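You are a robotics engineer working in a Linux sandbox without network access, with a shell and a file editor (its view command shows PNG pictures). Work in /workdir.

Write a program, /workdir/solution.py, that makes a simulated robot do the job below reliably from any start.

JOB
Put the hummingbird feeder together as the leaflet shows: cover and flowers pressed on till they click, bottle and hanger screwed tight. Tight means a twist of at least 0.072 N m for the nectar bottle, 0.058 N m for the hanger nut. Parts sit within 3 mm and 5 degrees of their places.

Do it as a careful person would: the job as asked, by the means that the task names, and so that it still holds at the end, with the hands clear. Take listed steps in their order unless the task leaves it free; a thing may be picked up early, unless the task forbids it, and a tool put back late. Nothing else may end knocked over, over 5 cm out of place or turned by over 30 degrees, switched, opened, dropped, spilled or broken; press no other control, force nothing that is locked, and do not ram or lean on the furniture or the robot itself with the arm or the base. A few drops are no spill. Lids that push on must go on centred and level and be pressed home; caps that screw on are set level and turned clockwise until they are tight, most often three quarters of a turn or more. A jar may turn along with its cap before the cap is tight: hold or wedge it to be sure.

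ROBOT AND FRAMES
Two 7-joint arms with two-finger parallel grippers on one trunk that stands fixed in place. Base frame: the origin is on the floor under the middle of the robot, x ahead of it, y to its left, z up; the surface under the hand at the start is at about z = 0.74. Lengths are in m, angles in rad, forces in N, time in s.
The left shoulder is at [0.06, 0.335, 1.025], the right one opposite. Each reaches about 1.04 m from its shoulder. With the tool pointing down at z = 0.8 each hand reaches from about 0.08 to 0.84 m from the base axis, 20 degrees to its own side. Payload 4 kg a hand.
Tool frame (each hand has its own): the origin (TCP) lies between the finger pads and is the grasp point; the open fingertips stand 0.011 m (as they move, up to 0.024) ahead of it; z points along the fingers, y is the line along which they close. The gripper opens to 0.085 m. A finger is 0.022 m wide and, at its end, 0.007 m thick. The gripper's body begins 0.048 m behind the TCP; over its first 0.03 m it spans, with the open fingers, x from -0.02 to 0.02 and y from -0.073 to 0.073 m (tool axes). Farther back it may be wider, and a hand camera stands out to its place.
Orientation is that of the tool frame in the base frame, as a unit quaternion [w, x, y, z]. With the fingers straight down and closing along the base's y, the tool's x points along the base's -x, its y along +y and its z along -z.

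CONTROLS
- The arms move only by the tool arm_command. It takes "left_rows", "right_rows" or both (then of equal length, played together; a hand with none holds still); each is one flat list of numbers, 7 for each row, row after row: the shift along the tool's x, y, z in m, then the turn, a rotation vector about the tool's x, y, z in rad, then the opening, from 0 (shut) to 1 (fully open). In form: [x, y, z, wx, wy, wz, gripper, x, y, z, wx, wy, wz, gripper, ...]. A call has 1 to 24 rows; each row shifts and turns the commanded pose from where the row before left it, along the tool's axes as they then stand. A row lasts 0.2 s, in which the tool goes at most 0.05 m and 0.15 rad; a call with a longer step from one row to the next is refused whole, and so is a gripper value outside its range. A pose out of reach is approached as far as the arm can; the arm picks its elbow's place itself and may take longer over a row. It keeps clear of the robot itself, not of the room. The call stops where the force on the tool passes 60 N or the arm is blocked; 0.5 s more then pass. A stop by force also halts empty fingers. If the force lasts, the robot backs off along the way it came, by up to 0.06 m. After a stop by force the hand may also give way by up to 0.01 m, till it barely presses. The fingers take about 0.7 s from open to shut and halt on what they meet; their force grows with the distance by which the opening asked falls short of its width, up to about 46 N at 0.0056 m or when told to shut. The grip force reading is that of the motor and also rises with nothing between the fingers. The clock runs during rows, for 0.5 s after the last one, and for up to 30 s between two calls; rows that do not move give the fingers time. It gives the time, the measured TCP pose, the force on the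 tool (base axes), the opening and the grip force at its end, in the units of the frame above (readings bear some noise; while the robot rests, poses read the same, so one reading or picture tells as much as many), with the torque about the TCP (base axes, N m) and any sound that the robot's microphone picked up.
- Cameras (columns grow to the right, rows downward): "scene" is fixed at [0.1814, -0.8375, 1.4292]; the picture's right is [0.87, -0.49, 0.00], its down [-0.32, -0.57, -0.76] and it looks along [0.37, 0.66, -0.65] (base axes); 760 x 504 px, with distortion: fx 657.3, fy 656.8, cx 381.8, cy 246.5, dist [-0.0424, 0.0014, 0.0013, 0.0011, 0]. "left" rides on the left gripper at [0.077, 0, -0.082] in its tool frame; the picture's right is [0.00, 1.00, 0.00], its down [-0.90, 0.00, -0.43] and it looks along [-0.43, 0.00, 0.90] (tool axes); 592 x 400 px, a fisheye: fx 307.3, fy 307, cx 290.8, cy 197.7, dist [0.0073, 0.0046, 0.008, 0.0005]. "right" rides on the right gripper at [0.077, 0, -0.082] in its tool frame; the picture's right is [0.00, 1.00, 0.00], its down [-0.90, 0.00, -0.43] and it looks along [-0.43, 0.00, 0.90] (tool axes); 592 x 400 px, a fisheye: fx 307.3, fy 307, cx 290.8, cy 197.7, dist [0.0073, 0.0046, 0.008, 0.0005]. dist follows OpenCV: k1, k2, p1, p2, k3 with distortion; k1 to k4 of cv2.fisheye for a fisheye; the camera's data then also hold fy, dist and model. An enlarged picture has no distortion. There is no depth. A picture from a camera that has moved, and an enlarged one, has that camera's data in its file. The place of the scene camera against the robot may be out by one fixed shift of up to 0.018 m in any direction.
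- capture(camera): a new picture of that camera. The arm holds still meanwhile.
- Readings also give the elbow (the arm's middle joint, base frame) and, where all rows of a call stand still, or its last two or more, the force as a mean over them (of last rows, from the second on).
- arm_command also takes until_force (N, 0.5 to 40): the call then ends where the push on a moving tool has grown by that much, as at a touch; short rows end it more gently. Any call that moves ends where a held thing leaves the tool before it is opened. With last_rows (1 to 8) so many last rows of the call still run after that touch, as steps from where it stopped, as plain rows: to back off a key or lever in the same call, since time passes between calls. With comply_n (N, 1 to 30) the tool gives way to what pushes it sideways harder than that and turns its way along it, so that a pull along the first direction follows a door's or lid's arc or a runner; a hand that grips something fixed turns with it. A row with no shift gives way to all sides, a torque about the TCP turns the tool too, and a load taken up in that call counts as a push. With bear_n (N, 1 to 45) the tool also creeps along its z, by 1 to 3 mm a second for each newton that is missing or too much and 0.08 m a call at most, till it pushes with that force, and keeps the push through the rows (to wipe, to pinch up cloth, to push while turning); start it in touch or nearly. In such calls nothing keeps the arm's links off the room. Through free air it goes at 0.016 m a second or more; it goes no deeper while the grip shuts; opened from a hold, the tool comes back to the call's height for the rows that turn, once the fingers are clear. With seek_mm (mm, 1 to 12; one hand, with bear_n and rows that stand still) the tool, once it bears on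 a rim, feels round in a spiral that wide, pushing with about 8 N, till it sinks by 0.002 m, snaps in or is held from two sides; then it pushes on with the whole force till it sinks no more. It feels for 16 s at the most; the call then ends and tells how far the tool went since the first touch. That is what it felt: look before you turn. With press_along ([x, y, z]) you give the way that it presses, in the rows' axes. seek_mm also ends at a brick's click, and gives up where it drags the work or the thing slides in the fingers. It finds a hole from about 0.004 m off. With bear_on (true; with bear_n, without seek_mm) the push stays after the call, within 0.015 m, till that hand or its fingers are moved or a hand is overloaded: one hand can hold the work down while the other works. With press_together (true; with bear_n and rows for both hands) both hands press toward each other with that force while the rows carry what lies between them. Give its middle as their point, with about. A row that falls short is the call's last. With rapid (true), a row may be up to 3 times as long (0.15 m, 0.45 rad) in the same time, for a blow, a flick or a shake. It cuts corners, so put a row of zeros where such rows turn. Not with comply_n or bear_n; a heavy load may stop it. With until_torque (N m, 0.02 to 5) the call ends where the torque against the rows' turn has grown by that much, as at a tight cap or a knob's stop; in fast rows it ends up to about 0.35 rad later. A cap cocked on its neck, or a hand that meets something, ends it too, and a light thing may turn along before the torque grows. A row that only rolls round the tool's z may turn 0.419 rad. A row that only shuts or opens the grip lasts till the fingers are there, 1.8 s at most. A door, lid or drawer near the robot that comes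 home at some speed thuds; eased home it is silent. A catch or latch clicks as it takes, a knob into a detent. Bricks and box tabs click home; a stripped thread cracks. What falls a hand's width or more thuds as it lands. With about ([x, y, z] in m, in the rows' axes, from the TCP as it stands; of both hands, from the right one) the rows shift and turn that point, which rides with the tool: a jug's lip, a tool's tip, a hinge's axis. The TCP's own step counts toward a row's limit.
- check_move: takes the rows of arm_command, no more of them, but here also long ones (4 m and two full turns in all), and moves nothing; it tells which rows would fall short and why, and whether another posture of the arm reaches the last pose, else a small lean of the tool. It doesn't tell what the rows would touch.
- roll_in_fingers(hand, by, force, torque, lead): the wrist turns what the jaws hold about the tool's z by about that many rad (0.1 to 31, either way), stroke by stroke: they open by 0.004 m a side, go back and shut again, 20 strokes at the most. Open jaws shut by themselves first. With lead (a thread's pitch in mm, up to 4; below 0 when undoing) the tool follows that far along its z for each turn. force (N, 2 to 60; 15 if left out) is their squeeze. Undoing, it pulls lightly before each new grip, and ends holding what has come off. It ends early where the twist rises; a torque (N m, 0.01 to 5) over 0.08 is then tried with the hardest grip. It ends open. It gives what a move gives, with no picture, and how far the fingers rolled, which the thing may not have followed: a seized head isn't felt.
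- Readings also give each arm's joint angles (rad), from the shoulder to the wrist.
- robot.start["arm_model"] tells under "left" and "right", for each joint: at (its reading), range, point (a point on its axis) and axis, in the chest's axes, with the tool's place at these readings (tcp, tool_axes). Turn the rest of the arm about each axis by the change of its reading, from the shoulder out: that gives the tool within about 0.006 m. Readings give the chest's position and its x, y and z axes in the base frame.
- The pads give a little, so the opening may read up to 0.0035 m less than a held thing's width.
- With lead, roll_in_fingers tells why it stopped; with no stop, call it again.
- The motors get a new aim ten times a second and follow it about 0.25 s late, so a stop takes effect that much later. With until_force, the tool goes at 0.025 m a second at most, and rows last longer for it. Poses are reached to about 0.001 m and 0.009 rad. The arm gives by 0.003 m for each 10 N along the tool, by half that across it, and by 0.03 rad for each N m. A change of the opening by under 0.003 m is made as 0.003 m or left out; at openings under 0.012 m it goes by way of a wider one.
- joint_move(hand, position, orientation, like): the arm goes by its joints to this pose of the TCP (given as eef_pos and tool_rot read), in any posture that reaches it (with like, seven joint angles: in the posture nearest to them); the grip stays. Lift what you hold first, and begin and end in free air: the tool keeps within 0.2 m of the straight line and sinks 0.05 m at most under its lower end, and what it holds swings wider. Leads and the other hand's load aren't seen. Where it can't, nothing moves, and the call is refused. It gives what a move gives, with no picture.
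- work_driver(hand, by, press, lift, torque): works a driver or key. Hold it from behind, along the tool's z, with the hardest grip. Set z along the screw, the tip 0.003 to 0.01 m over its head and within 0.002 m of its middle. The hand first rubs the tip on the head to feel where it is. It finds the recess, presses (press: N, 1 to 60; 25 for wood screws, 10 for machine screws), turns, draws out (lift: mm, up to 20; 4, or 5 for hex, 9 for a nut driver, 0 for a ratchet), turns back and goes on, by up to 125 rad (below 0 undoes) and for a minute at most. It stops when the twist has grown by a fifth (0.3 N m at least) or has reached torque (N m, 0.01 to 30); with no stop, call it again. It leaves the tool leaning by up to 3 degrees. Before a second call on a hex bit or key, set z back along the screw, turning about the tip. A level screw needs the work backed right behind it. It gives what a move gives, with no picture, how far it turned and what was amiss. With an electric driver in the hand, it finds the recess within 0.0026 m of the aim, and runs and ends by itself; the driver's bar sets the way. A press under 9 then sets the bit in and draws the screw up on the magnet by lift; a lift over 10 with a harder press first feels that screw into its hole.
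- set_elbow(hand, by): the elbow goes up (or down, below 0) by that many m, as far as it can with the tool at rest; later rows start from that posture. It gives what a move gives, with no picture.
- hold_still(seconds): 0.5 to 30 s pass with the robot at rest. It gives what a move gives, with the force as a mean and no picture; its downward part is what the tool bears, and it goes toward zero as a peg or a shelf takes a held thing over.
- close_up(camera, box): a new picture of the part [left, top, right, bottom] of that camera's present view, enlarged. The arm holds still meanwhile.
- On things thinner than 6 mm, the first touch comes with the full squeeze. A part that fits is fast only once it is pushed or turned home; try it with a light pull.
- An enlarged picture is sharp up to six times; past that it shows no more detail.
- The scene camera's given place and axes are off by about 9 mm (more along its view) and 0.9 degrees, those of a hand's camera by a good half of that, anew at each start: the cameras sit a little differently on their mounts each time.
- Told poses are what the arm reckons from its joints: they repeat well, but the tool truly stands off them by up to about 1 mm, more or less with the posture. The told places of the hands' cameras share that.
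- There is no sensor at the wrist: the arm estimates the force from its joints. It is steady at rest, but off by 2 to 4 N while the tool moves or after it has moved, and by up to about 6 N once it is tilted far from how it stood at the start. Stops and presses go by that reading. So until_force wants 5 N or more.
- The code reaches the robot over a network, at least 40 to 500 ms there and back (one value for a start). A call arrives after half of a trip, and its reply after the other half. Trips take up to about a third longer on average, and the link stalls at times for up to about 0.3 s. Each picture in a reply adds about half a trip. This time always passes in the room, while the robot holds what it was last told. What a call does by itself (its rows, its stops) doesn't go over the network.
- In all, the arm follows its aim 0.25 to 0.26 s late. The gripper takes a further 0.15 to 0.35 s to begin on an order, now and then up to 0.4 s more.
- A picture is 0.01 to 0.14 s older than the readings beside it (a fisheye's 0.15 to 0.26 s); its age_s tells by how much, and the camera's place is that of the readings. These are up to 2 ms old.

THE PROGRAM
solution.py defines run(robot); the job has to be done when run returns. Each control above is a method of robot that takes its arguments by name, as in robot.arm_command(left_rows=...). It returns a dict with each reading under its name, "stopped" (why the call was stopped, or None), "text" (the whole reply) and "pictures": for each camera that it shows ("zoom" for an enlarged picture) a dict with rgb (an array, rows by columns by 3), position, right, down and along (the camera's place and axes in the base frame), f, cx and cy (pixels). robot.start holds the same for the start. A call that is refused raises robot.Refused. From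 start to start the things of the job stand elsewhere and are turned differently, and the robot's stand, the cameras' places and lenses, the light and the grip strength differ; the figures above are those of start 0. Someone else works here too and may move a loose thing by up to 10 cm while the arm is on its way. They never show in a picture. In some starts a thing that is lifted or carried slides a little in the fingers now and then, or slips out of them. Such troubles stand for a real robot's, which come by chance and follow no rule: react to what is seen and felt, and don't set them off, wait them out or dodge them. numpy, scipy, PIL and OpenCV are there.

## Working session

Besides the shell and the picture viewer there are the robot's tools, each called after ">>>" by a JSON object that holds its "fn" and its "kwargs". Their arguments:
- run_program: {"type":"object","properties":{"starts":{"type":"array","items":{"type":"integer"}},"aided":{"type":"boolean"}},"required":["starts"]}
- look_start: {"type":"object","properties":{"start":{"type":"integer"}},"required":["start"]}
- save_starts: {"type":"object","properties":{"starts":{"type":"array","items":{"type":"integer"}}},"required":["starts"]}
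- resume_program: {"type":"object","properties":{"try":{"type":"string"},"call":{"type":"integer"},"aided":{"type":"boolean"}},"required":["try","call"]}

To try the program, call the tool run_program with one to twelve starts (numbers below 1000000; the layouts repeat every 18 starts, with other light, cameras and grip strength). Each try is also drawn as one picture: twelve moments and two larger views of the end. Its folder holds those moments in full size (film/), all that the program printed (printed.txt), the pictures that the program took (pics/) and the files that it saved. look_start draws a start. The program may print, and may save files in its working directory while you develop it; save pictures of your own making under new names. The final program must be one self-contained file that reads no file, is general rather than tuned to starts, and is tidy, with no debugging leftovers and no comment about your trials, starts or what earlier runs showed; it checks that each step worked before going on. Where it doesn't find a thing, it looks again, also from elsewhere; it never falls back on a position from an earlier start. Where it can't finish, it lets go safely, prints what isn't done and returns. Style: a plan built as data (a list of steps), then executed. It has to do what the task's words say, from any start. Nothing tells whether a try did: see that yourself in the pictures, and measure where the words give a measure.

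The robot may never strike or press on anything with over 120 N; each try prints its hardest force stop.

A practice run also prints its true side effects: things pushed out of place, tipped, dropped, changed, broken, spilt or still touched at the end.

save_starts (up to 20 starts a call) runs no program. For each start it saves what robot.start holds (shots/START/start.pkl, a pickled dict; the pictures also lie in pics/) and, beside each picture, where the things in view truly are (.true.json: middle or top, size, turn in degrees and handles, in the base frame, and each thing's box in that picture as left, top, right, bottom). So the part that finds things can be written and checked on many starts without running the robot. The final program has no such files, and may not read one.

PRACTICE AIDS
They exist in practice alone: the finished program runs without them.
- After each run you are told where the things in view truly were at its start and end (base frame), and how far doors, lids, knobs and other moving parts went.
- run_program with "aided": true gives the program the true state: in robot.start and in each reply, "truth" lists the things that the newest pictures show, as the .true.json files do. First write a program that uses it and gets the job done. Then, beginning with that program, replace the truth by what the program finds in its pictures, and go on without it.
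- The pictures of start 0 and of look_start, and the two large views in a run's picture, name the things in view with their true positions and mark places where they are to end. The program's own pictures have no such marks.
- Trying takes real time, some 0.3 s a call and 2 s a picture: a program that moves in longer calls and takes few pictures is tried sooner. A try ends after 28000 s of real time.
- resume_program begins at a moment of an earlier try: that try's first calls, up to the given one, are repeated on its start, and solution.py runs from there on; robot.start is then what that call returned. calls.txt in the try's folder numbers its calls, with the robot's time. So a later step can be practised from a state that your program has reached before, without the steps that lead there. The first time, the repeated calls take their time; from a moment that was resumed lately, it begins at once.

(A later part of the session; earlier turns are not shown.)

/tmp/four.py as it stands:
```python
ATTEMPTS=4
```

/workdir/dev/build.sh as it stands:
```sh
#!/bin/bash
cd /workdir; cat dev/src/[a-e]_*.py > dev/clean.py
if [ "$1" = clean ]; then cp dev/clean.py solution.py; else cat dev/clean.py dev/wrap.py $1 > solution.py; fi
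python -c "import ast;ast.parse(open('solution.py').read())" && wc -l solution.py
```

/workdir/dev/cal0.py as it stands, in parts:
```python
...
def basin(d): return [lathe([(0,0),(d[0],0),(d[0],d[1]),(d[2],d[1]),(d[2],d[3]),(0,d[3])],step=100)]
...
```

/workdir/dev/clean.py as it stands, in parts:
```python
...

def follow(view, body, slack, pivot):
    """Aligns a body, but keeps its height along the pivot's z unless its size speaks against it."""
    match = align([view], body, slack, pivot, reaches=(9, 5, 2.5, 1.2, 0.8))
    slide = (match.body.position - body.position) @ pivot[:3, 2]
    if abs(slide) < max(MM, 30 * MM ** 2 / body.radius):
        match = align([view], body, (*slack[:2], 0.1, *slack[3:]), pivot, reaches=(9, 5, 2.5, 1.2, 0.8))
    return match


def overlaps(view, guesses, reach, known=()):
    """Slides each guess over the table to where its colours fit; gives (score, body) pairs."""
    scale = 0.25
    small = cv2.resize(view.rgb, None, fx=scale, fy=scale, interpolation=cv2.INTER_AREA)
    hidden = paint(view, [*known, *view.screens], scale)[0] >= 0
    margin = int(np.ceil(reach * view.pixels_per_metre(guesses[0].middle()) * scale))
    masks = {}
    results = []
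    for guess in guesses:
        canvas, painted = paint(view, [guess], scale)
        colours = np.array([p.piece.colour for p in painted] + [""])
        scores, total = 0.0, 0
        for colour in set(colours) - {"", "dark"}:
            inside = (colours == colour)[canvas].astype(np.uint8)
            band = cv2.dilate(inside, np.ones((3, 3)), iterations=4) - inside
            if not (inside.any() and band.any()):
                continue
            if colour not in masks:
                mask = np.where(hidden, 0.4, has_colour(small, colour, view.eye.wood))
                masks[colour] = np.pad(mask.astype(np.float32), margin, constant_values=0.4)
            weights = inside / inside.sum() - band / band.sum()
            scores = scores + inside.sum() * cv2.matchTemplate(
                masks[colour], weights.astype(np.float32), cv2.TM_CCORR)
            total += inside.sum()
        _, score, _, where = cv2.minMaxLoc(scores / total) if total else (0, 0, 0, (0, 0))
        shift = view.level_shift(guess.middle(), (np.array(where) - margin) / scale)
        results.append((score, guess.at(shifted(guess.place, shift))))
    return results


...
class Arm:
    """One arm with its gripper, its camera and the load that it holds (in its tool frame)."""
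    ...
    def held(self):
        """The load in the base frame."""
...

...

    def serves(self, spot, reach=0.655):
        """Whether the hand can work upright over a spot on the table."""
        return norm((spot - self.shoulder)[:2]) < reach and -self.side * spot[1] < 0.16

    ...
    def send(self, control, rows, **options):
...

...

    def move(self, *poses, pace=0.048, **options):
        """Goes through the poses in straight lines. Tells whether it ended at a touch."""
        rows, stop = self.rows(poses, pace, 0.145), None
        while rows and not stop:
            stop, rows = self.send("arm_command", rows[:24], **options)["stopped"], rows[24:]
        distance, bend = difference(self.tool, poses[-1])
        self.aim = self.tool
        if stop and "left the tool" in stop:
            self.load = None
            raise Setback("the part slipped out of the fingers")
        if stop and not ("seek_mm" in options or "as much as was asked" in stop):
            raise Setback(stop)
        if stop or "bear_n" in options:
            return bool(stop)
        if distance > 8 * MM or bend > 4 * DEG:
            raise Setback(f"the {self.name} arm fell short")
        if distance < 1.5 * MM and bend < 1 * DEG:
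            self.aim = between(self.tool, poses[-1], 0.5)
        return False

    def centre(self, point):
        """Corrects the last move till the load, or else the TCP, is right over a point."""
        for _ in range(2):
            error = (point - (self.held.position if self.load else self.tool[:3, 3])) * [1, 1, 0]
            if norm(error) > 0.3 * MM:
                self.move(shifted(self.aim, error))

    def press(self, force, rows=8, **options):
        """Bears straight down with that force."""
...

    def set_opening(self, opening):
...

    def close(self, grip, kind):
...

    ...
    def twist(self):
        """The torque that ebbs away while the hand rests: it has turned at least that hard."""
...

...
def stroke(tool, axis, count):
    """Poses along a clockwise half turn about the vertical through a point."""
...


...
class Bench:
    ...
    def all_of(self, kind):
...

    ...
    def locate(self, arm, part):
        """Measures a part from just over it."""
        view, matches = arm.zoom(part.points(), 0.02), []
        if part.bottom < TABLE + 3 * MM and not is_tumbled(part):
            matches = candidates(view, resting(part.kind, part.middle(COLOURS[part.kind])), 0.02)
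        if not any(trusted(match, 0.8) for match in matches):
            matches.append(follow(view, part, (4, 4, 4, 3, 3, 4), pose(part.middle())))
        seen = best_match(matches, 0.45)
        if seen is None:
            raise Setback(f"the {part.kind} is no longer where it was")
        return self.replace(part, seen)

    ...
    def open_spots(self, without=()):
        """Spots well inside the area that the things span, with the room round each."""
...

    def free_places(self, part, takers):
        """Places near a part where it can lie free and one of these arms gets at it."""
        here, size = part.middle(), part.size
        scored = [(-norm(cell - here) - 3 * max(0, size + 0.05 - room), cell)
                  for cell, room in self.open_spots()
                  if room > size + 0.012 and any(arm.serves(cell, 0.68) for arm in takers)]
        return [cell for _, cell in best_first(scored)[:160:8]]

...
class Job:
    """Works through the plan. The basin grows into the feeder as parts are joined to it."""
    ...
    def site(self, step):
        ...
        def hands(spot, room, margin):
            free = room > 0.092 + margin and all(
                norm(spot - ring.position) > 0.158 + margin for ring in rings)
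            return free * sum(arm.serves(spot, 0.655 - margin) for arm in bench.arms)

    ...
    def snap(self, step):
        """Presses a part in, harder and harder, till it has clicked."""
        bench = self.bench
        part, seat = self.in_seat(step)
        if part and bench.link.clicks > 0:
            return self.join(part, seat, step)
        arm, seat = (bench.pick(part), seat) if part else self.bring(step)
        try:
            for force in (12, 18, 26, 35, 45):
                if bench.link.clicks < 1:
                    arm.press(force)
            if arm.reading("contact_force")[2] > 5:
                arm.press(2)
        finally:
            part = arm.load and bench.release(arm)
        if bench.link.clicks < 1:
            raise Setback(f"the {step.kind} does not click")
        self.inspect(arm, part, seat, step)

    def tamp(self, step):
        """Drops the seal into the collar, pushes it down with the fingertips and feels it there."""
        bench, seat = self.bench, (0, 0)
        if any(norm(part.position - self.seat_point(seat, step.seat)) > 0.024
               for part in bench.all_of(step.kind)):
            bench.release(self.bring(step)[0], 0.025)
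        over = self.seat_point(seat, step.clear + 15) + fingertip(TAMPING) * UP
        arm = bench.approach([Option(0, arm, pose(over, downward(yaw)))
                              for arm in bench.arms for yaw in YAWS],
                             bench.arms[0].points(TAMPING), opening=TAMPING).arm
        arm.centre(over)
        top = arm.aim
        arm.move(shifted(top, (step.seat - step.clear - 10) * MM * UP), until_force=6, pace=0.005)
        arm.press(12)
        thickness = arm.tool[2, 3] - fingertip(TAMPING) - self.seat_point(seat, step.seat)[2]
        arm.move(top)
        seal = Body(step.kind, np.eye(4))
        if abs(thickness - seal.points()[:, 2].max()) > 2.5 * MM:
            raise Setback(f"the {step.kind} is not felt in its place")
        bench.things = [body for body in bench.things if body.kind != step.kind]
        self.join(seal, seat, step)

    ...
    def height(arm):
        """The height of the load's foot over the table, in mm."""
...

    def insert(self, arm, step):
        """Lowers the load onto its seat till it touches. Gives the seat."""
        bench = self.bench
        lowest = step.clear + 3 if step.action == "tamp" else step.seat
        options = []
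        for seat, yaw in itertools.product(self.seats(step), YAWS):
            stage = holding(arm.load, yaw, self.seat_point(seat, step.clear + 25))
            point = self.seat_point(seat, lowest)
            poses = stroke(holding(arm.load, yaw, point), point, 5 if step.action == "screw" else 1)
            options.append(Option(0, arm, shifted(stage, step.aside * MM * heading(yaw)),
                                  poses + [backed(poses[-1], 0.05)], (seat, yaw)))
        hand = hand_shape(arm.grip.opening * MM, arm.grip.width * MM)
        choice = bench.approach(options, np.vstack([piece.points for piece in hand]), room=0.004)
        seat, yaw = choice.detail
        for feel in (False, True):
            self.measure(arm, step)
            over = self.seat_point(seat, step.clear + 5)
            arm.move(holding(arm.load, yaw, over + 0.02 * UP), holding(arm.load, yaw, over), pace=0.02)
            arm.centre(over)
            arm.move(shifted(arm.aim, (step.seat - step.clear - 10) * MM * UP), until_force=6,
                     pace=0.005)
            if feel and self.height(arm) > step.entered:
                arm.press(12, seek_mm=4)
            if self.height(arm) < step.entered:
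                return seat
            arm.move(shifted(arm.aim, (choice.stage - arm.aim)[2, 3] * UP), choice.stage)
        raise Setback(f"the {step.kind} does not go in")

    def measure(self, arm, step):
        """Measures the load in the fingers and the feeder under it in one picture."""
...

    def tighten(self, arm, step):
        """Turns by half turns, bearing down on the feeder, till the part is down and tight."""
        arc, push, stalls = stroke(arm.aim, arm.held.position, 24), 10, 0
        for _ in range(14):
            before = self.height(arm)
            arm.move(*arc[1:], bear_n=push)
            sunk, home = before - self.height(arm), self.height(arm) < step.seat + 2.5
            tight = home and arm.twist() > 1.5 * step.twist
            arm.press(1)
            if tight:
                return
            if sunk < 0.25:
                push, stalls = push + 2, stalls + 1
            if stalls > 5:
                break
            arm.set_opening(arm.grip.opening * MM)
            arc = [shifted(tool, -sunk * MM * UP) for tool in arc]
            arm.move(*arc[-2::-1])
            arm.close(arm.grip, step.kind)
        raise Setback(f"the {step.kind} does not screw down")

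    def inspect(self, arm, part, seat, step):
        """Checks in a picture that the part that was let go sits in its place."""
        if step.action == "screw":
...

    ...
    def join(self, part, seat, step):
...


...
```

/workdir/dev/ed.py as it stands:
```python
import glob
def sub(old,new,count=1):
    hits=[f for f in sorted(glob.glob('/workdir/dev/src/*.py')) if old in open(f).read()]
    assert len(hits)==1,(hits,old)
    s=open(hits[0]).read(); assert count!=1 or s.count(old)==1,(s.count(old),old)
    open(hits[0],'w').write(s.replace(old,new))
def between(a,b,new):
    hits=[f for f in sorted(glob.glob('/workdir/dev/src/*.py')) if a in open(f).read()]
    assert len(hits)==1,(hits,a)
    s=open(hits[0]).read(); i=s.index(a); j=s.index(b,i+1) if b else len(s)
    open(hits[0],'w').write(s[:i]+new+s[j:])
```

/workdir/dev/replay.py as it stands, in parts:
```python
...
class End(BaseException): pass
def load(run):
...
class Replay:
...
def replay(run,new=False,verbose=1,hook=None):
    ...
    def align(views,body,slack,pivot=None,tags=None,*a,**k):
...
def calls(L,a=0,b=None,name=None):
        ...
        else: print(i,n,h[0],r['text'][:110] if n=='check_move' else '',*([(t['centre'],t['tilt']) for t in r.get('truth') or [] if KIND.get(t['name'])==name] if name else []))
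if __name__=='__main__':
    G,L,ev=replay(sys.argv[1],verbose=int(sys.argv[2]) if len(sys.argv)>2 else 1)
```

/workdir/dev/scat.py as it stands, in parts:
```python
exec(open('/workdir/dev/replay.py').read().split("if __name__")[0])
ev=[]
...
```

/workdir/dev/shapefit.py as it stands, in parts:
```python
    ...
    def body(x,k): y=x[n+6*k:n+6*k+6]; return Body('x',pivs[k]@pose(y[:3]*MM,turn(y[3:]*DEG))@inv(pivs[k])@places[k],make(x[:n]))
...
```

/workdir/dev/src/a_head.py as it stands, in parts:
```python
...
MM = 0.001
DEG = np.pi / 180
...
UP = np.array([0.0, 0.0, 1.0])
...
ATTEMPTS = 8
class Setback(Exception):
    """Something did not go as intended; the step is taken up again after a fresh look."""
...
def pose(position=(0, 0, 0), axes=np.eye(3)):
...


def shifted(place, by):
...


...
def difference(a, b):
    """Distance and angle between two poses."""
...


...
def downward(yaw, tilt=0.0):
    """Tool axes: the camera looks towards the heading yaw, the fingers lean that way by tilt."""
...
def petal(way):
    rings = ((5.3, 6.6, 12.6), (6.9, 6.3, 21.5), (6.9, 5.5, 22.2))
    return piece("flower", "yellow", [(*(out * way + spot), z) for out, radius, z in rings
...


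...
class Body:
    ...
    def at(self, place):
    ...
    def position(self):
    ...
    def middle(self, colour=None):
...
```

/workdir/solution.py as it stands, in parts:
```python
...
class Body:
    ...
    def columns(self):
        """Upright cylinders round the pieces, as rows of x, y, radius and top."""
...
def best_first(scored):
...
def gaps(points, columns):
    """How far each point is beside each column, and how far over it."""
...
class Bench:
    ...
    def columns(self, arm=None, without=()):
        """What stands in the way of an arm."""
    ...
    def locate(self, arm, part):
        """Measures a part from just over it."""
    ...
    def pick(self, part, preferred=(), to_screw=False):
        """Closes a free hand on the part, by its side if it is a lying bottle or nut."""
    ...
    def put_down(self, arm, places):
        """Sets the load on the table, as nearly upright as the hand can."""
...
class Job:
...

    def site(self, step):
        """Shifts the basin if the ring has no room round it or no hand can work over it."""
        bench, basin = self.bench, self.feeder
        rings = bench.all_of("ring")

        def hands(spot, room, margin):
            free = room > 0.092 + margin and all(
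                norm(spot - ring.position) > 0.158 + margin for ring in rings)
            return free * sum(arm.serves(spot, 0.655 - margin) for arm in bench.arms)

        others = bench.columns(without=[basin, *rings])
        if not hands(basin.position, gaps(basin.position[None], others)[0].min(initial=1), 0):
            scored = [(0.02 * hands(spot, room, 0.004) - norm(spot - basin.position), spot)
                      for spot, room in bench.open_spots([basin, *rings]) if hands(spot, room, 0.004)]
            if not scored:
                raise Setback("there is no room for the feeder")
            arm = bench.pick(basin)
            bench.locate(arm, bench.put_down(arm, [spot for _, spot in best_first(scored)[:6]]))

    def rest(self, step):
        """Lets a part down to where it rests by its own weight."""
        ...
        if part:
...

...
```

View /tmp/m.png

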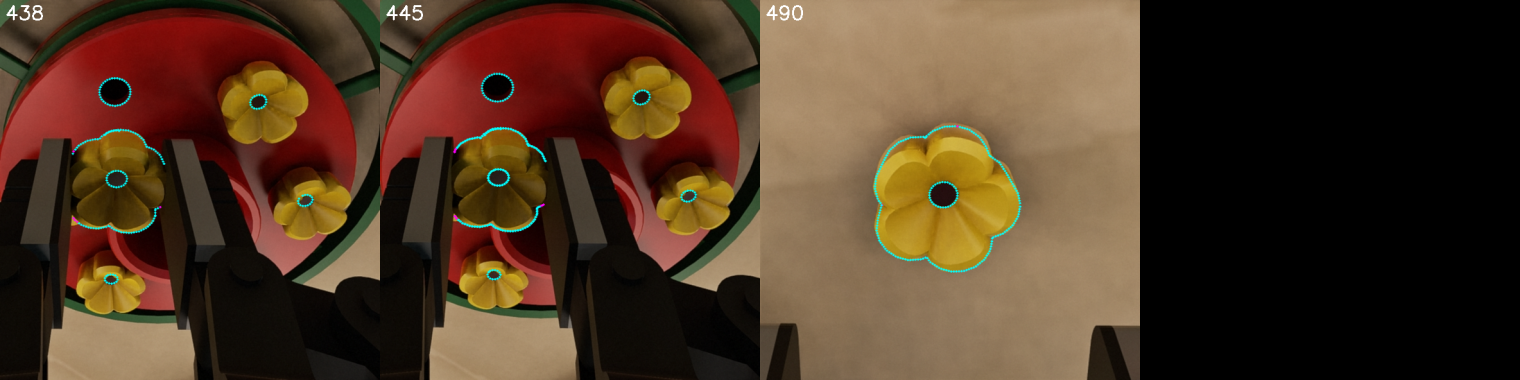

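```bash
cd /workdir/dev; cat > /tmp/b.py <<'EOF'
exec(open('/workdir/dev/replay.py').read().split("if __name__")[0])
run=sys.argv[1]
G,L,ev=replay(run,verbose=0)
if run=='029_start1': print(L[450][2]['text'][:900])
seen=set(); out={}
for e in ev:
    if e['who']=='measure' and e['tags'] is None and e['err'] is not None:
        out.setdefault(e['kind'],{}).setdefault(e['n'],[]).append(np.round(e['err'],1))
for k,v in out.items(): print(run,k,' '.join(f"{a[0][2]}>{np.hypot(*a[-1][:2]):.1f},{a[-1][2]}" for a in v.values()))
EOF
for s in 1 5 6 10; do python /tmp/b.py 029_start$s > /tmp/o$s.txt & done; wait; cat /tmp/o{1,5,6,10}.txt | grep -v '>>>' | cut -c1-900; nproc
```

```text
log ends
time_s: 578.4
left_eef_pos: [0.3796, 0.4605, 1.0603]
left_tool_rot: [0.005, -0.706, 0.708, -0.001]
left_contact_force: [2.1, 0.6, 1.5]
left_mean force: [2.35, 0.54, 1.57]
left_wrist_torque: [0.07, 0.35, -0.1]
left_gripper_width: 0.0853
left_finger_force: 0.0
left_joint angles: [-0.773, 0.108, -0.426, 1.709, 0.047, 1.325, 1.909]
left_elbow: [0.086, 0.3641, 1.443]
right_eef_pos: [0.6639, -0.0333, 0.8086]
right_tool_rot: [0.007, 0.926, 0.377, -0.008]
right_contact_force: [1.3, -2.5, 9.5]
right_mean force: [-0.31, -0.49, 9.34]
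right_wrist_torque: [-0.27, 0.09, -0.11]
right_gripper_width: 0.0241
right_finger_force: 44.6
right_joint angles: [0.316, 1.162, -0.487, 0.74, 0.469, 1.333, 0.122]
right_elbow: [0.4283, -0.216, 1.1951]
right joints allow a turn about the tool's z of: [3.491, -3.142]
the right tool went since the first touch: [0.0007, 0.0005, -0.0001]
chest position: [-0.0, -0.0, 1.0247
029_start1 ring 7.9>2.8,7.9
029_start1 cover 1.2>0.8,1.2
029_start1 flower 0.5>1.0,-0.7 0.3>0.7,0.5 0.5>0.5,0.1 1.0>1.0,-0.2 3.0>1.6,3.0 2.7>1.8,2.7 2.9>1.9,2.5 1.9>0.9,0.0
029_start1 seal -0.8>0.6,-0.4
029_start1 bottle 0.5>0.6,0.6
029_start1 guard 0.1>0.9,-0.1
029_start1 moat -0.6>1.1,-0.2
029_start5 ring -0.5>1.0,-0.6
029_start5 cover 1.3>1.0,1.3
029_start5 flower 2.4>1.5,2.4 1.4>0.7,0.7 2.0>1.6,2.0 0.8>1.5,0.0 1.1>1.9,-0.6 2.1>1.3,2.1
029_start5 seal 0.7>0.9,-0.2
029_start5 bottle 0.8>1.5,1.0
029_start5 guard 0.5>1.0,-0.0
029_start5 moat -1.3>0.9,-0.3
029_start5 nut -0.4>0.8,1.2
029_start6 ring 0.1>1.0,-0.2
029_start6 cover 1.1>1.7,1.1
029_start6 flower 3.3>2.0,3.3 2.3>0.7,-0.3 2.3>2.0,0.0 2.5>2.2,2.5 0.5>1.3,0.2 2.0>2.1,0.2
029_start6 seal -0.7>0.8,0.2
029_start6 bottle 0.1>0.8,-0.1
029_start6 guard 1.2>1.3,0.8
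029_start6 moat -0.7>0.5,-0.3
029_start6 nut 1.3>0.7,1.3
029_start10 ring 1.1>0.9,0.8
029_start10 cover 0.7>0.4,0.1
029_start10 flower 3.8>1.3,3.8 0.4>0.6,-0.1 2.0>1.2,0.3 1.1>0.1,0.1 1.8>0.6,0.3 0.5>1.5,-0.5
029_start10 seal 0.1>0.1,0.4
029_start10 bottle 0.4>1.7,-0.3
029_start10 guard -0.4>1.1,-0.5
029_start10 moat -0.1>1.0,0.3 -0.3>0.2,0.3
029_start10 nut -0.5>0.6,-0.3
2
```

```bash
cd /workdir/dev; cat > /tmp/e.py <<'EOF'
exec(open('/workdir/dev/ed.py').read())
sub('rings = ((5.3, 6.6, 12.6), (6.9, 6.3, 21.5), (6.9, 5.5, 22.2))','rings = ((5.3, 6.75, 12.6), (6.9, 6.5, 21.5), (6.9, 5.7, 22.2))')
between('def follow(','def overlaps(','''def follow(view, body, slack, pivot):
    """Aligns a body, but keeps its height along the pivot's z unless its size speaks against it.

    The pivot's z points down, the way that a thing is more likely to have gone.
    """
    reaches = (9, 5, 2.5, 1.2, 0.8)
    match = align([view], body, slack, pivot, reaches=reaches)
    slide = (match.body.position - body.position) @ pivot[:3, 2]
    if -2 < slide / max(MM, 28 * MM ** 2 / body.radius) < 1:
        match = align([view], body, (*slack[:2], 0.1, *slack[3:]), pivot, reaches=reaches)
    return match


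''')
sub('''follow(view, part, (4, 4, 4, 3, 3, 4), pose(part.middle())))''','''follow(view, part, (4, 4, 4, 3, 3, 4), pose(part.middle(), downward(0))))''')
between('    def move(self, *poses','    def centre(','''    def move(self, *poses, pace=0.048, **options):
        """Goes through the poses in straight lines. Tells whether it ended at a touch."""
        for _ in range(2):
            rows, stop = self.rows(poses, pace, 0.145), None
            while rows and not stop:
                stop, rows = self.send("arm_command", rows[:24], **options)["stopped"], rows[24:]
            distance, bend = difference(self.tool, poses[-1])
            self.aim, poses = self.tool, poses[-1:]
            if stop and "left the tool" in stop:
                self.load = None
                raise Setback("the part slipped out of the fingers")
            if stop and not ("seek_mm" in options or "as much as was asked" in stop):
                raise Setback(stop)
            if stop or "bear_n" in options:
                return bool(stop)
            if distance < 1.5 * MM and bend < 1 * DEG:
                self.aim = between(self.tool, poses[-1], 0.5)
            if distance < 6 * MM and bend < 4 * DEG:
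                return False
            if distance > 0.02:
                break
        raise Setback(f"the {self.name} arm fell short")

''')
sub('''            if feel and self.height(arm) > step.entered:
                arm.press(12, seek_mm=4)
            if self.height(arm) < step.entered:
                return seat
''','''            if feel and self.height(arm) > step.entered:
                arm.press(12, seek_mm=4)
            if self.height(arm) < step.entered:
                return seat
            if abs(self.height(arm) - step.clear) < 5:
                on_rim = shifted(arm.held.place, (step.clear - self.height(arm)) * MM * UP)
                arm.load = arm.load.at(inv(arm.tool) @ on_rim)
''')
between('    def tighten(','    def inspect(','''    def tighten(self, arm, step):
        """Turns by half turns, bearing down on the feeder, till the part is down and tight."""
        arc, push, stalls = stroke(arm.aim, arm.held.position, 24), 10, 0
        down = max(step.seat + 2.5, self.height(arm) - 0.6 * (step.entered - 2 - step.seat))
        for _ in range(14):
            before = self.height(arm)
            arm.move(*arc[1:], bear_n=push)
            sunk, home = before - self.height(arm), self.height(arm) < down
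            tight = arm.twist() > 1.5 * step.twist
            arm.press(1)
            if tight and home:
                return
            if sunk < 0.25:
                push, stalls = push + 2, stalls + 1
            if stalls > 5 or tight and sunk < 0.25:
                break
            arm.set_opening(arm.grip.opening * MM)
            arc = [shifted(tool, -sunk * MM * UP) for tool in arc]
            arm.move(*arc[-2::-1])
            arm.close(arm.grip, step.kind)
        raise Setback(f"the {step.kind} does not screw down")

''')
sub('''    def serves(self, spot, reach=0.655):''','''    def serves(self, spot, margin=0.0):''')
sub('''        return norm((spot - self.shoulder)[:2]) < reach and -self.side * spot[1] < 0.16''','''        return norm((spot - self.shoulder)[:2]) < 0.655 - margin and -self.side * spot[1] < 0.16''')
sub('arm.serves(cell, 0.68)','arm.serves(cell, -0.025)')
sub('arm.serves(spot, 0.655 - margin)','arm.serves(spot, 0.02 + 3 * margin)')
sub('''        arm.move(top)
        seal''','''        arm.press(2)
        arm.move(top)
        seal''')
EOF
python /tmp/e.py; cat > /tmp/x.py <<'EOF'
PLAN=PLAN[:1]
_s=Arm.serves
Arm.serves=lambda self,spot,margin=0.0:_s(self,spot,margin+0.055 if margin>0 else margin)
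EOF
./build.sh /tmp/x.py
```

```text
1791 solution.py
```

>>> {"fn": "run_program", "kwargs": {"starts": [8], "aided": true}}

```text
start 8: the program ran to its end; ended at 333 s after 275 calls; force stops 0; side effects: none; picture: runs/030_start8/film.png
truly, at the start (base frame, m): feeder basin middle [0.665, -0.059, 0.754], turned 176.0 degrees; perch ring middle [0.725, 0.181, 0.747], turned -175.0 degrees; bottle seal middle [0.511, 0.169, 0.744], turned -36.0 degrees; rain guard middle [0.767, -0.438, 0.757], turned -55.0 degrees; ant moat middle [0.428, 0.067, 0.75], turned -49.0 degrees; basin cover middle [0.706, -0.225, 0.756], turned -88.0 degrees; feeder flower middle [0.541, -0.361, 0.751], turned 43.0 degrees; feeder flower middle [0.761, -0.328, 0.751], turned 27.0 degrees; feeder flower middle [0.627, -0.447, 0.751], turned -117.0 degrees; feeder flower middle [0.511, 0.041, 0.751], turned -166.0 degrees; feeder flower middle [0.682, -0.323, 0.751], turned -114.0 degrees; feeder flower middle [0.497, -0.016, 0.751], turned 87.0 degrees; nectar bottle middle [0.736, 0.36, 0.769], turned -12.0 degrees; hanger nut middle [0.516, 0.344, 0.748], turned 124.0 degrees; flower holder middle [0.535, -0.245, 0.749], turned -90.0 degrees
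truly, at the end (base frame, m): feeder basin middle [0.665, -0.059, 0.754], turned 176.0 degrees; perch ring middle [0.725, 0.181, 0.747], turned -175.0 degrees; bottle seal middle [0.511, 0.169, 0.744], turned -36.0 degrees; rain guard middle [0.767, -0.438, 0.757], turned -55.0 degrees; ant moat middle [0.428, 0.067, 0.75], turned -49.0 degrees; basin cover middle [0.706, -0.225, 0.756], turned -88.0 degrees; feeder flower middle [0.541, -0.361, 0.751], turned 43.0 degrees; feeder flower middle [0.761, -0.328, 0.751], turned 27.0 degrees; feeder flower middle [0.627, -0.447, 0.751], turned -117.0 degrees; feeder flower middle [0.511, 0.041, 0.751], turned -166.0 degrees; feeder flower middle [0.682, -0.323, 0.751], turned -114.0 degrees; feeder flower middle [0.497, -0.016, 0.751], turned 87.0 degrees; nectar bottle middle [0.736, 0.36, 0.769], turned -12.0 degrees; hanger nut middle [0.516, 0.344, 0.748], turned 124.0 degrees; flower holder middle [0.535, -0.245, 0.749], turned -90.0 degrees
basin: there is no room for the feeder
basin: there is no room for the feeder
basin: there is no room for the feeder
basin: there is no room for the feeder
basin: there is no room for the feeder
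basin: there is no room for the feeder
basin: there is no room for the feeder
basin: there is no room for the feeder
Not done: basin
calls 275 time 332.6
```

```bash
cd /workdir/dev; cat > /tmp/x.py <<'EOF'
PLAN=PLAN[:1]; ATTEMPTS=1
_s=Arm.serves
Arm.serves=lambda self,spot,margin=0.0:_s(self,spot,margin+0.025 if margin>0 else margin)
EOF
./build.sh /tmp/x.py
```

```text
1791 solution.py
```

>>> {"fn": "run_program", "kwargs": {"starts": [8], "aided": true}}

```text
start 8: the program ran to its end; ended at 100 s after 80 calls; force stops 0; side effects: none; picture: runs/031_start8/film.png
truly, at the start (base frame, m): feeder basin middle [0.665, -0.059, 0.754], turned 176.0 degrees; perch ring middle [0.725, 0.181, 0.747], turned -175.0 degrees; bottle seal middle [0.511, 0.169, 0.744], turned -36.0 degrees; rain guard middle [0.767, -0.438, 0.757], turned -55.0 degrees; ant moat middle [0.428, 0.067, 0.75], turned -49.0 degrees; basin cover middle [0.706, -0.225, 0.756], turned -88.0 degrees; feeder flower middle [0.541, -0.361, 0.751], turned 43.0 degrees; feeder flower middle [0.761, -0.328, 0.751], turned 27.0 degrees; feeder flower middle [0.627, -0.447, 0.751], turned -117.0 degrees; feeder flower middle [0.511, 0.041, 0.751], turned -166.0 degrees; feeder flower middle [0.682, -0.323, 0.751], turned -114.0 degrees; feeder flower middle [0.497, -0.016, 0.751], turned 87.0 degrees; nectar bottle middle [0.736, 0.36, 0.769], turned -12.0 degrees; hanger nut middle [0.516, 0.344, 0.748], turned 124.0 degrees; flower holder middle [0.535, -0.245, 0.749], turned -90.0 degrees
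truly, at the end (base frame, m): feeder basin middle [0.665, -0.059, 0.754], turned 176.0 degrees; perch ring middle [0.725, 0.181, 0.747], turned -175.0 degrees; bottle seal middle [0.511, 0.169, 0.744], turned -36.0 degrees; rain guard middle [0.767, -0.438, 0.757], turned -55.0 degrees; ant moat middle [0.428, 0.067, 0.75], turned -49.0 degrees; basin cover middle [0.706, -0.225, 0.756], turned -88.0 degrees; feeder flower middle [0.541, -0.361, 0.751], turned 43.0 degrees; feeder flower middle [0.761, -0.328, 0.751], turned 27.0 degrees; feeder flower middle [0.627, -0.447, 0.751], turned -117.0 degrees; feeder flower middle [0.511, 0.041, 0.751], turned -166.0 degrees; feeder flower middle [0.682, -0.323, 0.751], turned -114.0 degrees; feeder flower middle [0.497, -0.016, 0.751], turned 87.0 degrees; nectar bottle middle [0.736, 0.36, 0.769], turned -12.0 degrees; hanger nut middle [0.516, 0.344, 0.748], turned 124.0 degrees; flower holder middle [0.535, -0.245, 0.749], turned -90.0 degrees
basin: there is no room for the feeder
Not done: basin
calls 80 time 100.3
```

```bash
cd /workdir/dev; cat > /tmp/b.py <<'EOF'
exec(open('/workdir/dev/replay.py').read().split("if __name__")[0])
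for run in ('031_start8','029_start1'):
    def hook(G,rp):
        def site(self,step):
            b=self.bench; basin=self.feeder; rings=b.all_of('ring'); n=np.linalg.norm
            print([(t.kind,*np.round(t.position[:2],2).tolist()) for t in b.things if t.kind in('leaflet','holder')])
            S=[(n(s-basin.position),min(n((s-a.shoulder)[:2]) for a in b.arms),r,n(s-rings[0].position),s) for s,r in b.open_spots([basin,*rings]) if r>0.092]
            for lim in (0.64,0.63,0.62,0.61,0.6,0.59):
                T=sorted([s for s in S if s[1]<lim and s[3]>0.158],key=lambda s:s[0])[:1]; print(lim,[np.round(np.hstack(t),3) for t in T])
            raise End('')
        G['Job'].site=site
    replay(run,verbose=0,hook=hook)
EOF
python /tmp/b.py
```

```text
diverged at 9: close_up vs arm_command
>>> [56] basin: the left camera's pictures do not agree
[('leaflet', 0.88, -0.27), ('leaflet', 0.87, -0.35), ('leaflet', 0.88, -0.35), ('leaflet', 0.88, -0.28), ('leaflet', 0.86, -0.32), ('leaflet', 0.87, -0.35), ('holder', 0.54, -0.3)]
0.64 [array([ 0.022,  0.638,  0.108,  0.204,  0.64 , -0.07 ,  0.74 ])]
0.63 [array([ 0.031,  0.63 ,  0.117,  0.222,  0.64 , -0.09 ,  0.74 ])]
0.62 [array([ 0.044,  0.615,  0.095,  0.221,  0.62 , -0.08 ,  0.74 ])]
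0.61 [array([ 0.053,  0.607,  0.106,  0.239,  0.62 , -0.1  ,  0.74 ])]
0.6 [array([ 0.061,  0.598,  0.099,  0.243,  0.61 , -0.1  ,  0.74 ])]
0.59 [array([ 0.075,  0.585,  0.099,  0.256,  0.6  , -0.11 ,  0.74 ])]
```

```bash
cd /workdir/dev; cat > /tmp/x.py <<'EOF'
ATTEMPTS=1
_s=Arm.serves
Arm.serves=lambda self,spot,margin=0.0:_s(self,spot,margin+0.035 if margin>0 else margin)
def _stop(self,step): raise Setback('stop')
Job.rest=_stop
EOF
./build.sh /tmp/x.py
```

```text
1793 solution.py
```

>>> {"fn": "run_program", "kwargs": {"starts": [8], "aided": true}}

```text
start 8: the program ran to its end; ended at 108 s after 87 calls; force stops 0; side effects: none; picture: runs/032_start8/film.png
truly, at the start (base frame, m): feeder basin middle [0.665, -0.059, 0.754], turned 176.0 degrees; perch ring middle [0.725, 0.181, 0.747], turned -175.0 degrees; bottle seal middle [0.511, 0.169, 0.744], turned -36.0 degrees; rain guard middle [0.767, -0.438, 0.757], turned -55.0 degrees; ant moat middle [0.428, 0.067, 0.75], turned -49.0 degrees; basin cover middle [0.706, -0.225, 0.756], turned -88.0 degrees; feeder flower middle [0.541, -0.361, 0.751], turned 43.0 degrees; feeder flower middle [0.761, -0.328, 0.751], turned 27.0 degrees; feeder flower middle [0.627, -0.447, 0.751], turned -117.0 degrees; feeder flower middle [0.511, 0.041, 0.751], turned -166.0 degrees; feeder flower middle [0.682, -0.323, 0.751], turned -114.0 degrees; feeder flower middle [0.497, -0.016, 0.751], turned 87.0 degrees; nectar bottle middle [0.736, 0.36, 0.769], turned -12.0 degrees; hanger nut middle [0.516, 0.344, 0.748], turned 124.0 degrees; flower holder middle [0.535, -0.245, 0.749], turned -90.0 degrees
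truly, at the end (base frame, m): feeder basin middle [0.665, -0.059, 0.754], turned 176.0 degrees; perch ring middle [0.725, 0.181, 0.747], turned -175.0 degrees; bottle seal middle [0.511, 0.169, 0.744], turned -36.0 degrees; rain guard middle [0.767, -0.438, 0.757], turned -55.0 degrees; ant moat middle [0.428, 0.067, 0.75], turned -49.0 degrees; basin cover middle [0.706, -0.225, 0.756], turned -88.0 degrees; feeder flower middle [0.541, -0.361, 0.751], turned 43.0 degrees; feeder flower middle [0.761, -0.328, 0.751], turned 27.0 degrees; feeder flower middle [0.627, -0.447, 0.751], turned -117.0 degrees; feeder flower middle [0.511, 0.041, 0.751], turned -166.0 degrees; feeder flower middle [0.682, -0.323, 0.751], turned -114.0 degrees; feeder flower middle [0.497, -0.016, 0.751], turned 87.0 degrees; nectar bottle middle [0.736, 0.36, 0.769], turned -12.0 degrees; hanger nut middle [0.516, 0.344, 0.748], turned 124.0 degrees; flower holder middle [0.535, -0.245, 0.749], turned -90.0 degrees
basin: there is no room for the feeder
Not done: basin, ring, cover, flower, flower, flower, flower, flower, flower, seal, bottle, guard, moat, nut
calls 87 time 108.4
```

```bash
cd /workdir/dev; sed -i "s/for run in ('031_start8','029_start1'):/for run in ('032_start8',):/" /tmp/b.py; sed -i "s/print(\[(t.kind.*/print([(t.kind,*np.round(t.position[:2],2).tolist()) for t in b.things])/" /tmp/b.py; python /tmp/b.py
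```

```text
[('leaflet', 0.87, -0.18), ('basin', 0.67, -0.06), ('bottle', 0.82, 0.34), ('ring', 0.73, 0.18), ('leaflet', 0.86, -0.19), ('cover', 0.71, -0.23), ('guard', 0.77, -0.44), ('flower', 0.76, -0.33), ('flower', 0.63, -0.45), ('flower', 0.68, -0.32), ('moat', 0.43, 0.07), ('flower', 0.5, -0.02), ('flower', 0.51, 0.04), ('nut', 0.5, 0.33), ('seal', 0.51, 0.17), ('holder', 0.54, -0.25), ('flower', 0.54, -0.36)]
0.64 [array([ 0.027,  0.638,  0.106,  0.265,  0.64 , -0.07 ,  0.74 ])]
0.63 [array([ 0.037,  0.629,  0.109,  0.269,  0.63 , -0.07 ,  0.74 ])]
0.62 [array([ 0.046,  0.62 ,  0.105,  0.272,  0.62 , -0.07 ,  0.74 ])]
0.61 [array([ 0.059,  0.606,  0.093,  0.286,  0.61 , -0.08 ,  0.74 ])]
0.6 [array([ 0.076,  0.593,  0.093,  0.285,  0.59 , -0.07 ,  0.74 ])]
0.59 []
```

```bash
cd /workdir/dev; cat > /tmp/e.py <<'EOF'
exec(open('/workdir/dev/ed.py').read())
between('    def site(','    def rest(','''    def site(self, step):
        """Shifts the basin if the ring has no room round it or no hand works over it at ease."""
        bench, basin = self.bench, self.feeder
        rings = bench.all_of("ring")

        def merit(spot, room):
            reach = min(norm((spot - arm.shoulder)[:2]) for arm in bench.arms)
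            gap = min([room - 0.088] + [norm(spot - ring.position) - 0.154 for ring in rings])
            return -norm(spot - basin.position) - 3 * max(0, reach - 0.625) - 20 * max(0, 0.006 - gap)

        others = bench.columns(without=[basin, *rings])
        present = merit(basin.position, gaps(basin.position[None], others)[0].min(initial=1))
        scored = [(merit(spot, room), spot) for spot, room in bench.open_spots([basin, *rings])]
        better = [spot for score, spot in best_first(scored)[:6] if score > present + 0.01]
        if better:
            arm = bench.pick(basin)
            bench.locate(arm, bench.put_down(arm, better))

''')
sub('''    def serves(self, spot, margin=0.0):''','''    def serves(self, spot, reach=0.655):''')
sub('''< 0.655 - margin and''','''< reach and''')
sub('arm.serves(cell, -0.025)','arm.serves(cell, 0.68)')
EOF
python /tmp/e.py; cat > /tmp/x.py <<'EOF'
ATTEMPTS=1
def _stop(self,step): raise Setback('stop')
Job.rest=_stop
EOF
./build.sh /tmp/x.py; sed -i 's/reach - 0.625/reach - 0.58/' ../solution.py
```

```text
1790 solution.py
```

>>> {"fn": "run_program", "kwargs": {"starts": [1], "aided": true}}

```text
start 1: the program ran to its end; ended at 115 s after 91 calls; force stops 0; side effects: none; picture: runs/033_start1/film.png
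truly, at the start (base frame, m): feeder basin middle [0.662, -0.068, 0.754], turned -105.0 degrees; perch ring middle [0.653, 0.132, 0.747], turned 87.0 degrees; bottle seal middle [0.428, -0.251, 0.744], turned -72.0 degrees; rain guard middle [0.562, -0.494, 0.757], turned -126.0 degrees; ant moat middle [0.523, 0.129, 0.75], turned -9.0 degrees; basin cover middle [0.773, -0.244, 0.756], turned -99.0 degrees; feeder flower middle [0.475, -0.095, 0.751], turned -127.0 degrees; feeder flower middle [0.657, -0.376, 0.751], turned 100.0 degrees; feeder flower middle [0.453, -0.361, 0.751], turned -45.0 degrees; feeder flower middle [0.801, -0.378, 0.751], turned -94.0 degrees; feeder flower middle [0.529, -0.022, 0.751], turned 105.0 degrees; feeder flower middle [0.473, -0.033, 0.751], turned 18.0 degrees; nectar bottle middle [0.894, 0.178, 0.769], turned 12.0 degrees; hanger nut middle [0.606, 0.259, 0.748], turned -94.0 degrees; flower holder middle [0.535, -0.295, 0.749], turned -90.0 degrees
truly, at the end (base frame, m): feeder basin middle [0.751, -0.05, 0.754], turned -105.0 degrees; perch ring middle [0.653, 0.132, 0.747], turned 87.0 degrees; bottle seal middle [0.428, -0.251, 0.744], turned -72.0 degrees; rain guard middle [0.562, -0.494, 0.757], turned -126.0 degrees; ant moat middle [0.523, 0.129, 0.75], turned -9.0 degrees; basin cover middle [0.773, -0.244, 0.756], turned -99.0 degrees; feeder flower middle [0.475, -0.095, 0.751], turned -127.0 degrees; feeder flower middle [0.657, -0.376, 0.751], turned 100.0 degrees; feeder flower middle [0.453, -0.361, 0.751], turned -45.0 degrees; feeder flower middle [0.801, -0.378, 0.751], turned -94.0 degrees; feeder flower middle [0.529, -0.022, 0.751], turned 105.0 degrees; feeder flower middle [0.473, -0.033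, 0.751], turned 18.0 degrees; nectar bottle middle [0.894, 0.178, 0.769], turned 12.0 degrees; hanger nut middle [0.606, 0.259, 0.748], turned -94.0 degrees; flower holder middle [0.535, -0.295, 0.749], turned -90.0 degrees
basin: the fingers missed the basin
Not done: basin, ring, cover, flower, flower, flower, flower, flower, flower, seal, bottle, guard, moat, nut
calls 91 time 115.0
```

```bash
cd /workdir/dev; cat > /tmp/b.py <<'EOF'
exec(open('/workdir/dev/replay.py').read().split("if __name__")[0])
d,L=load('033_start1'); calls(L,78,None,'basin')
EOF
python /tmp/b.py | cut -c1-150; ./build.sh /tmp/four.py
```

```text
78  r 11  744.4 -120.2 842.4 F 0 1 0 w 85.3  
80 close_up r  ([0.662, -0.068, 0.754], 0)
82  r 8  610.9 -98.1 838.9 F 0 0 0 w 19.7  
84 close_up r  ([0.662, -0.068, 0.754], 0)
86  r 2  611.6 -97.6 837.5 F 1 -1 1 w 19.7  
87  r 2 until_f=10 611.9 -97.2 778.2 F 0 -1 0 w 19.7  
88  r 1  611.7 -97.7 778.5 F 0 0 0 w 0.0  
89  l 1  380.7 460.0 1059.5 F 1 1 1 w 85.3  
90  r 1  611.8 -97.6 778.5 F 0 0 0 w 11.9  
91  r 21  379.2 -459.7 1060.4 F -2 0 1 w 11.9  
1788 solution.py
```

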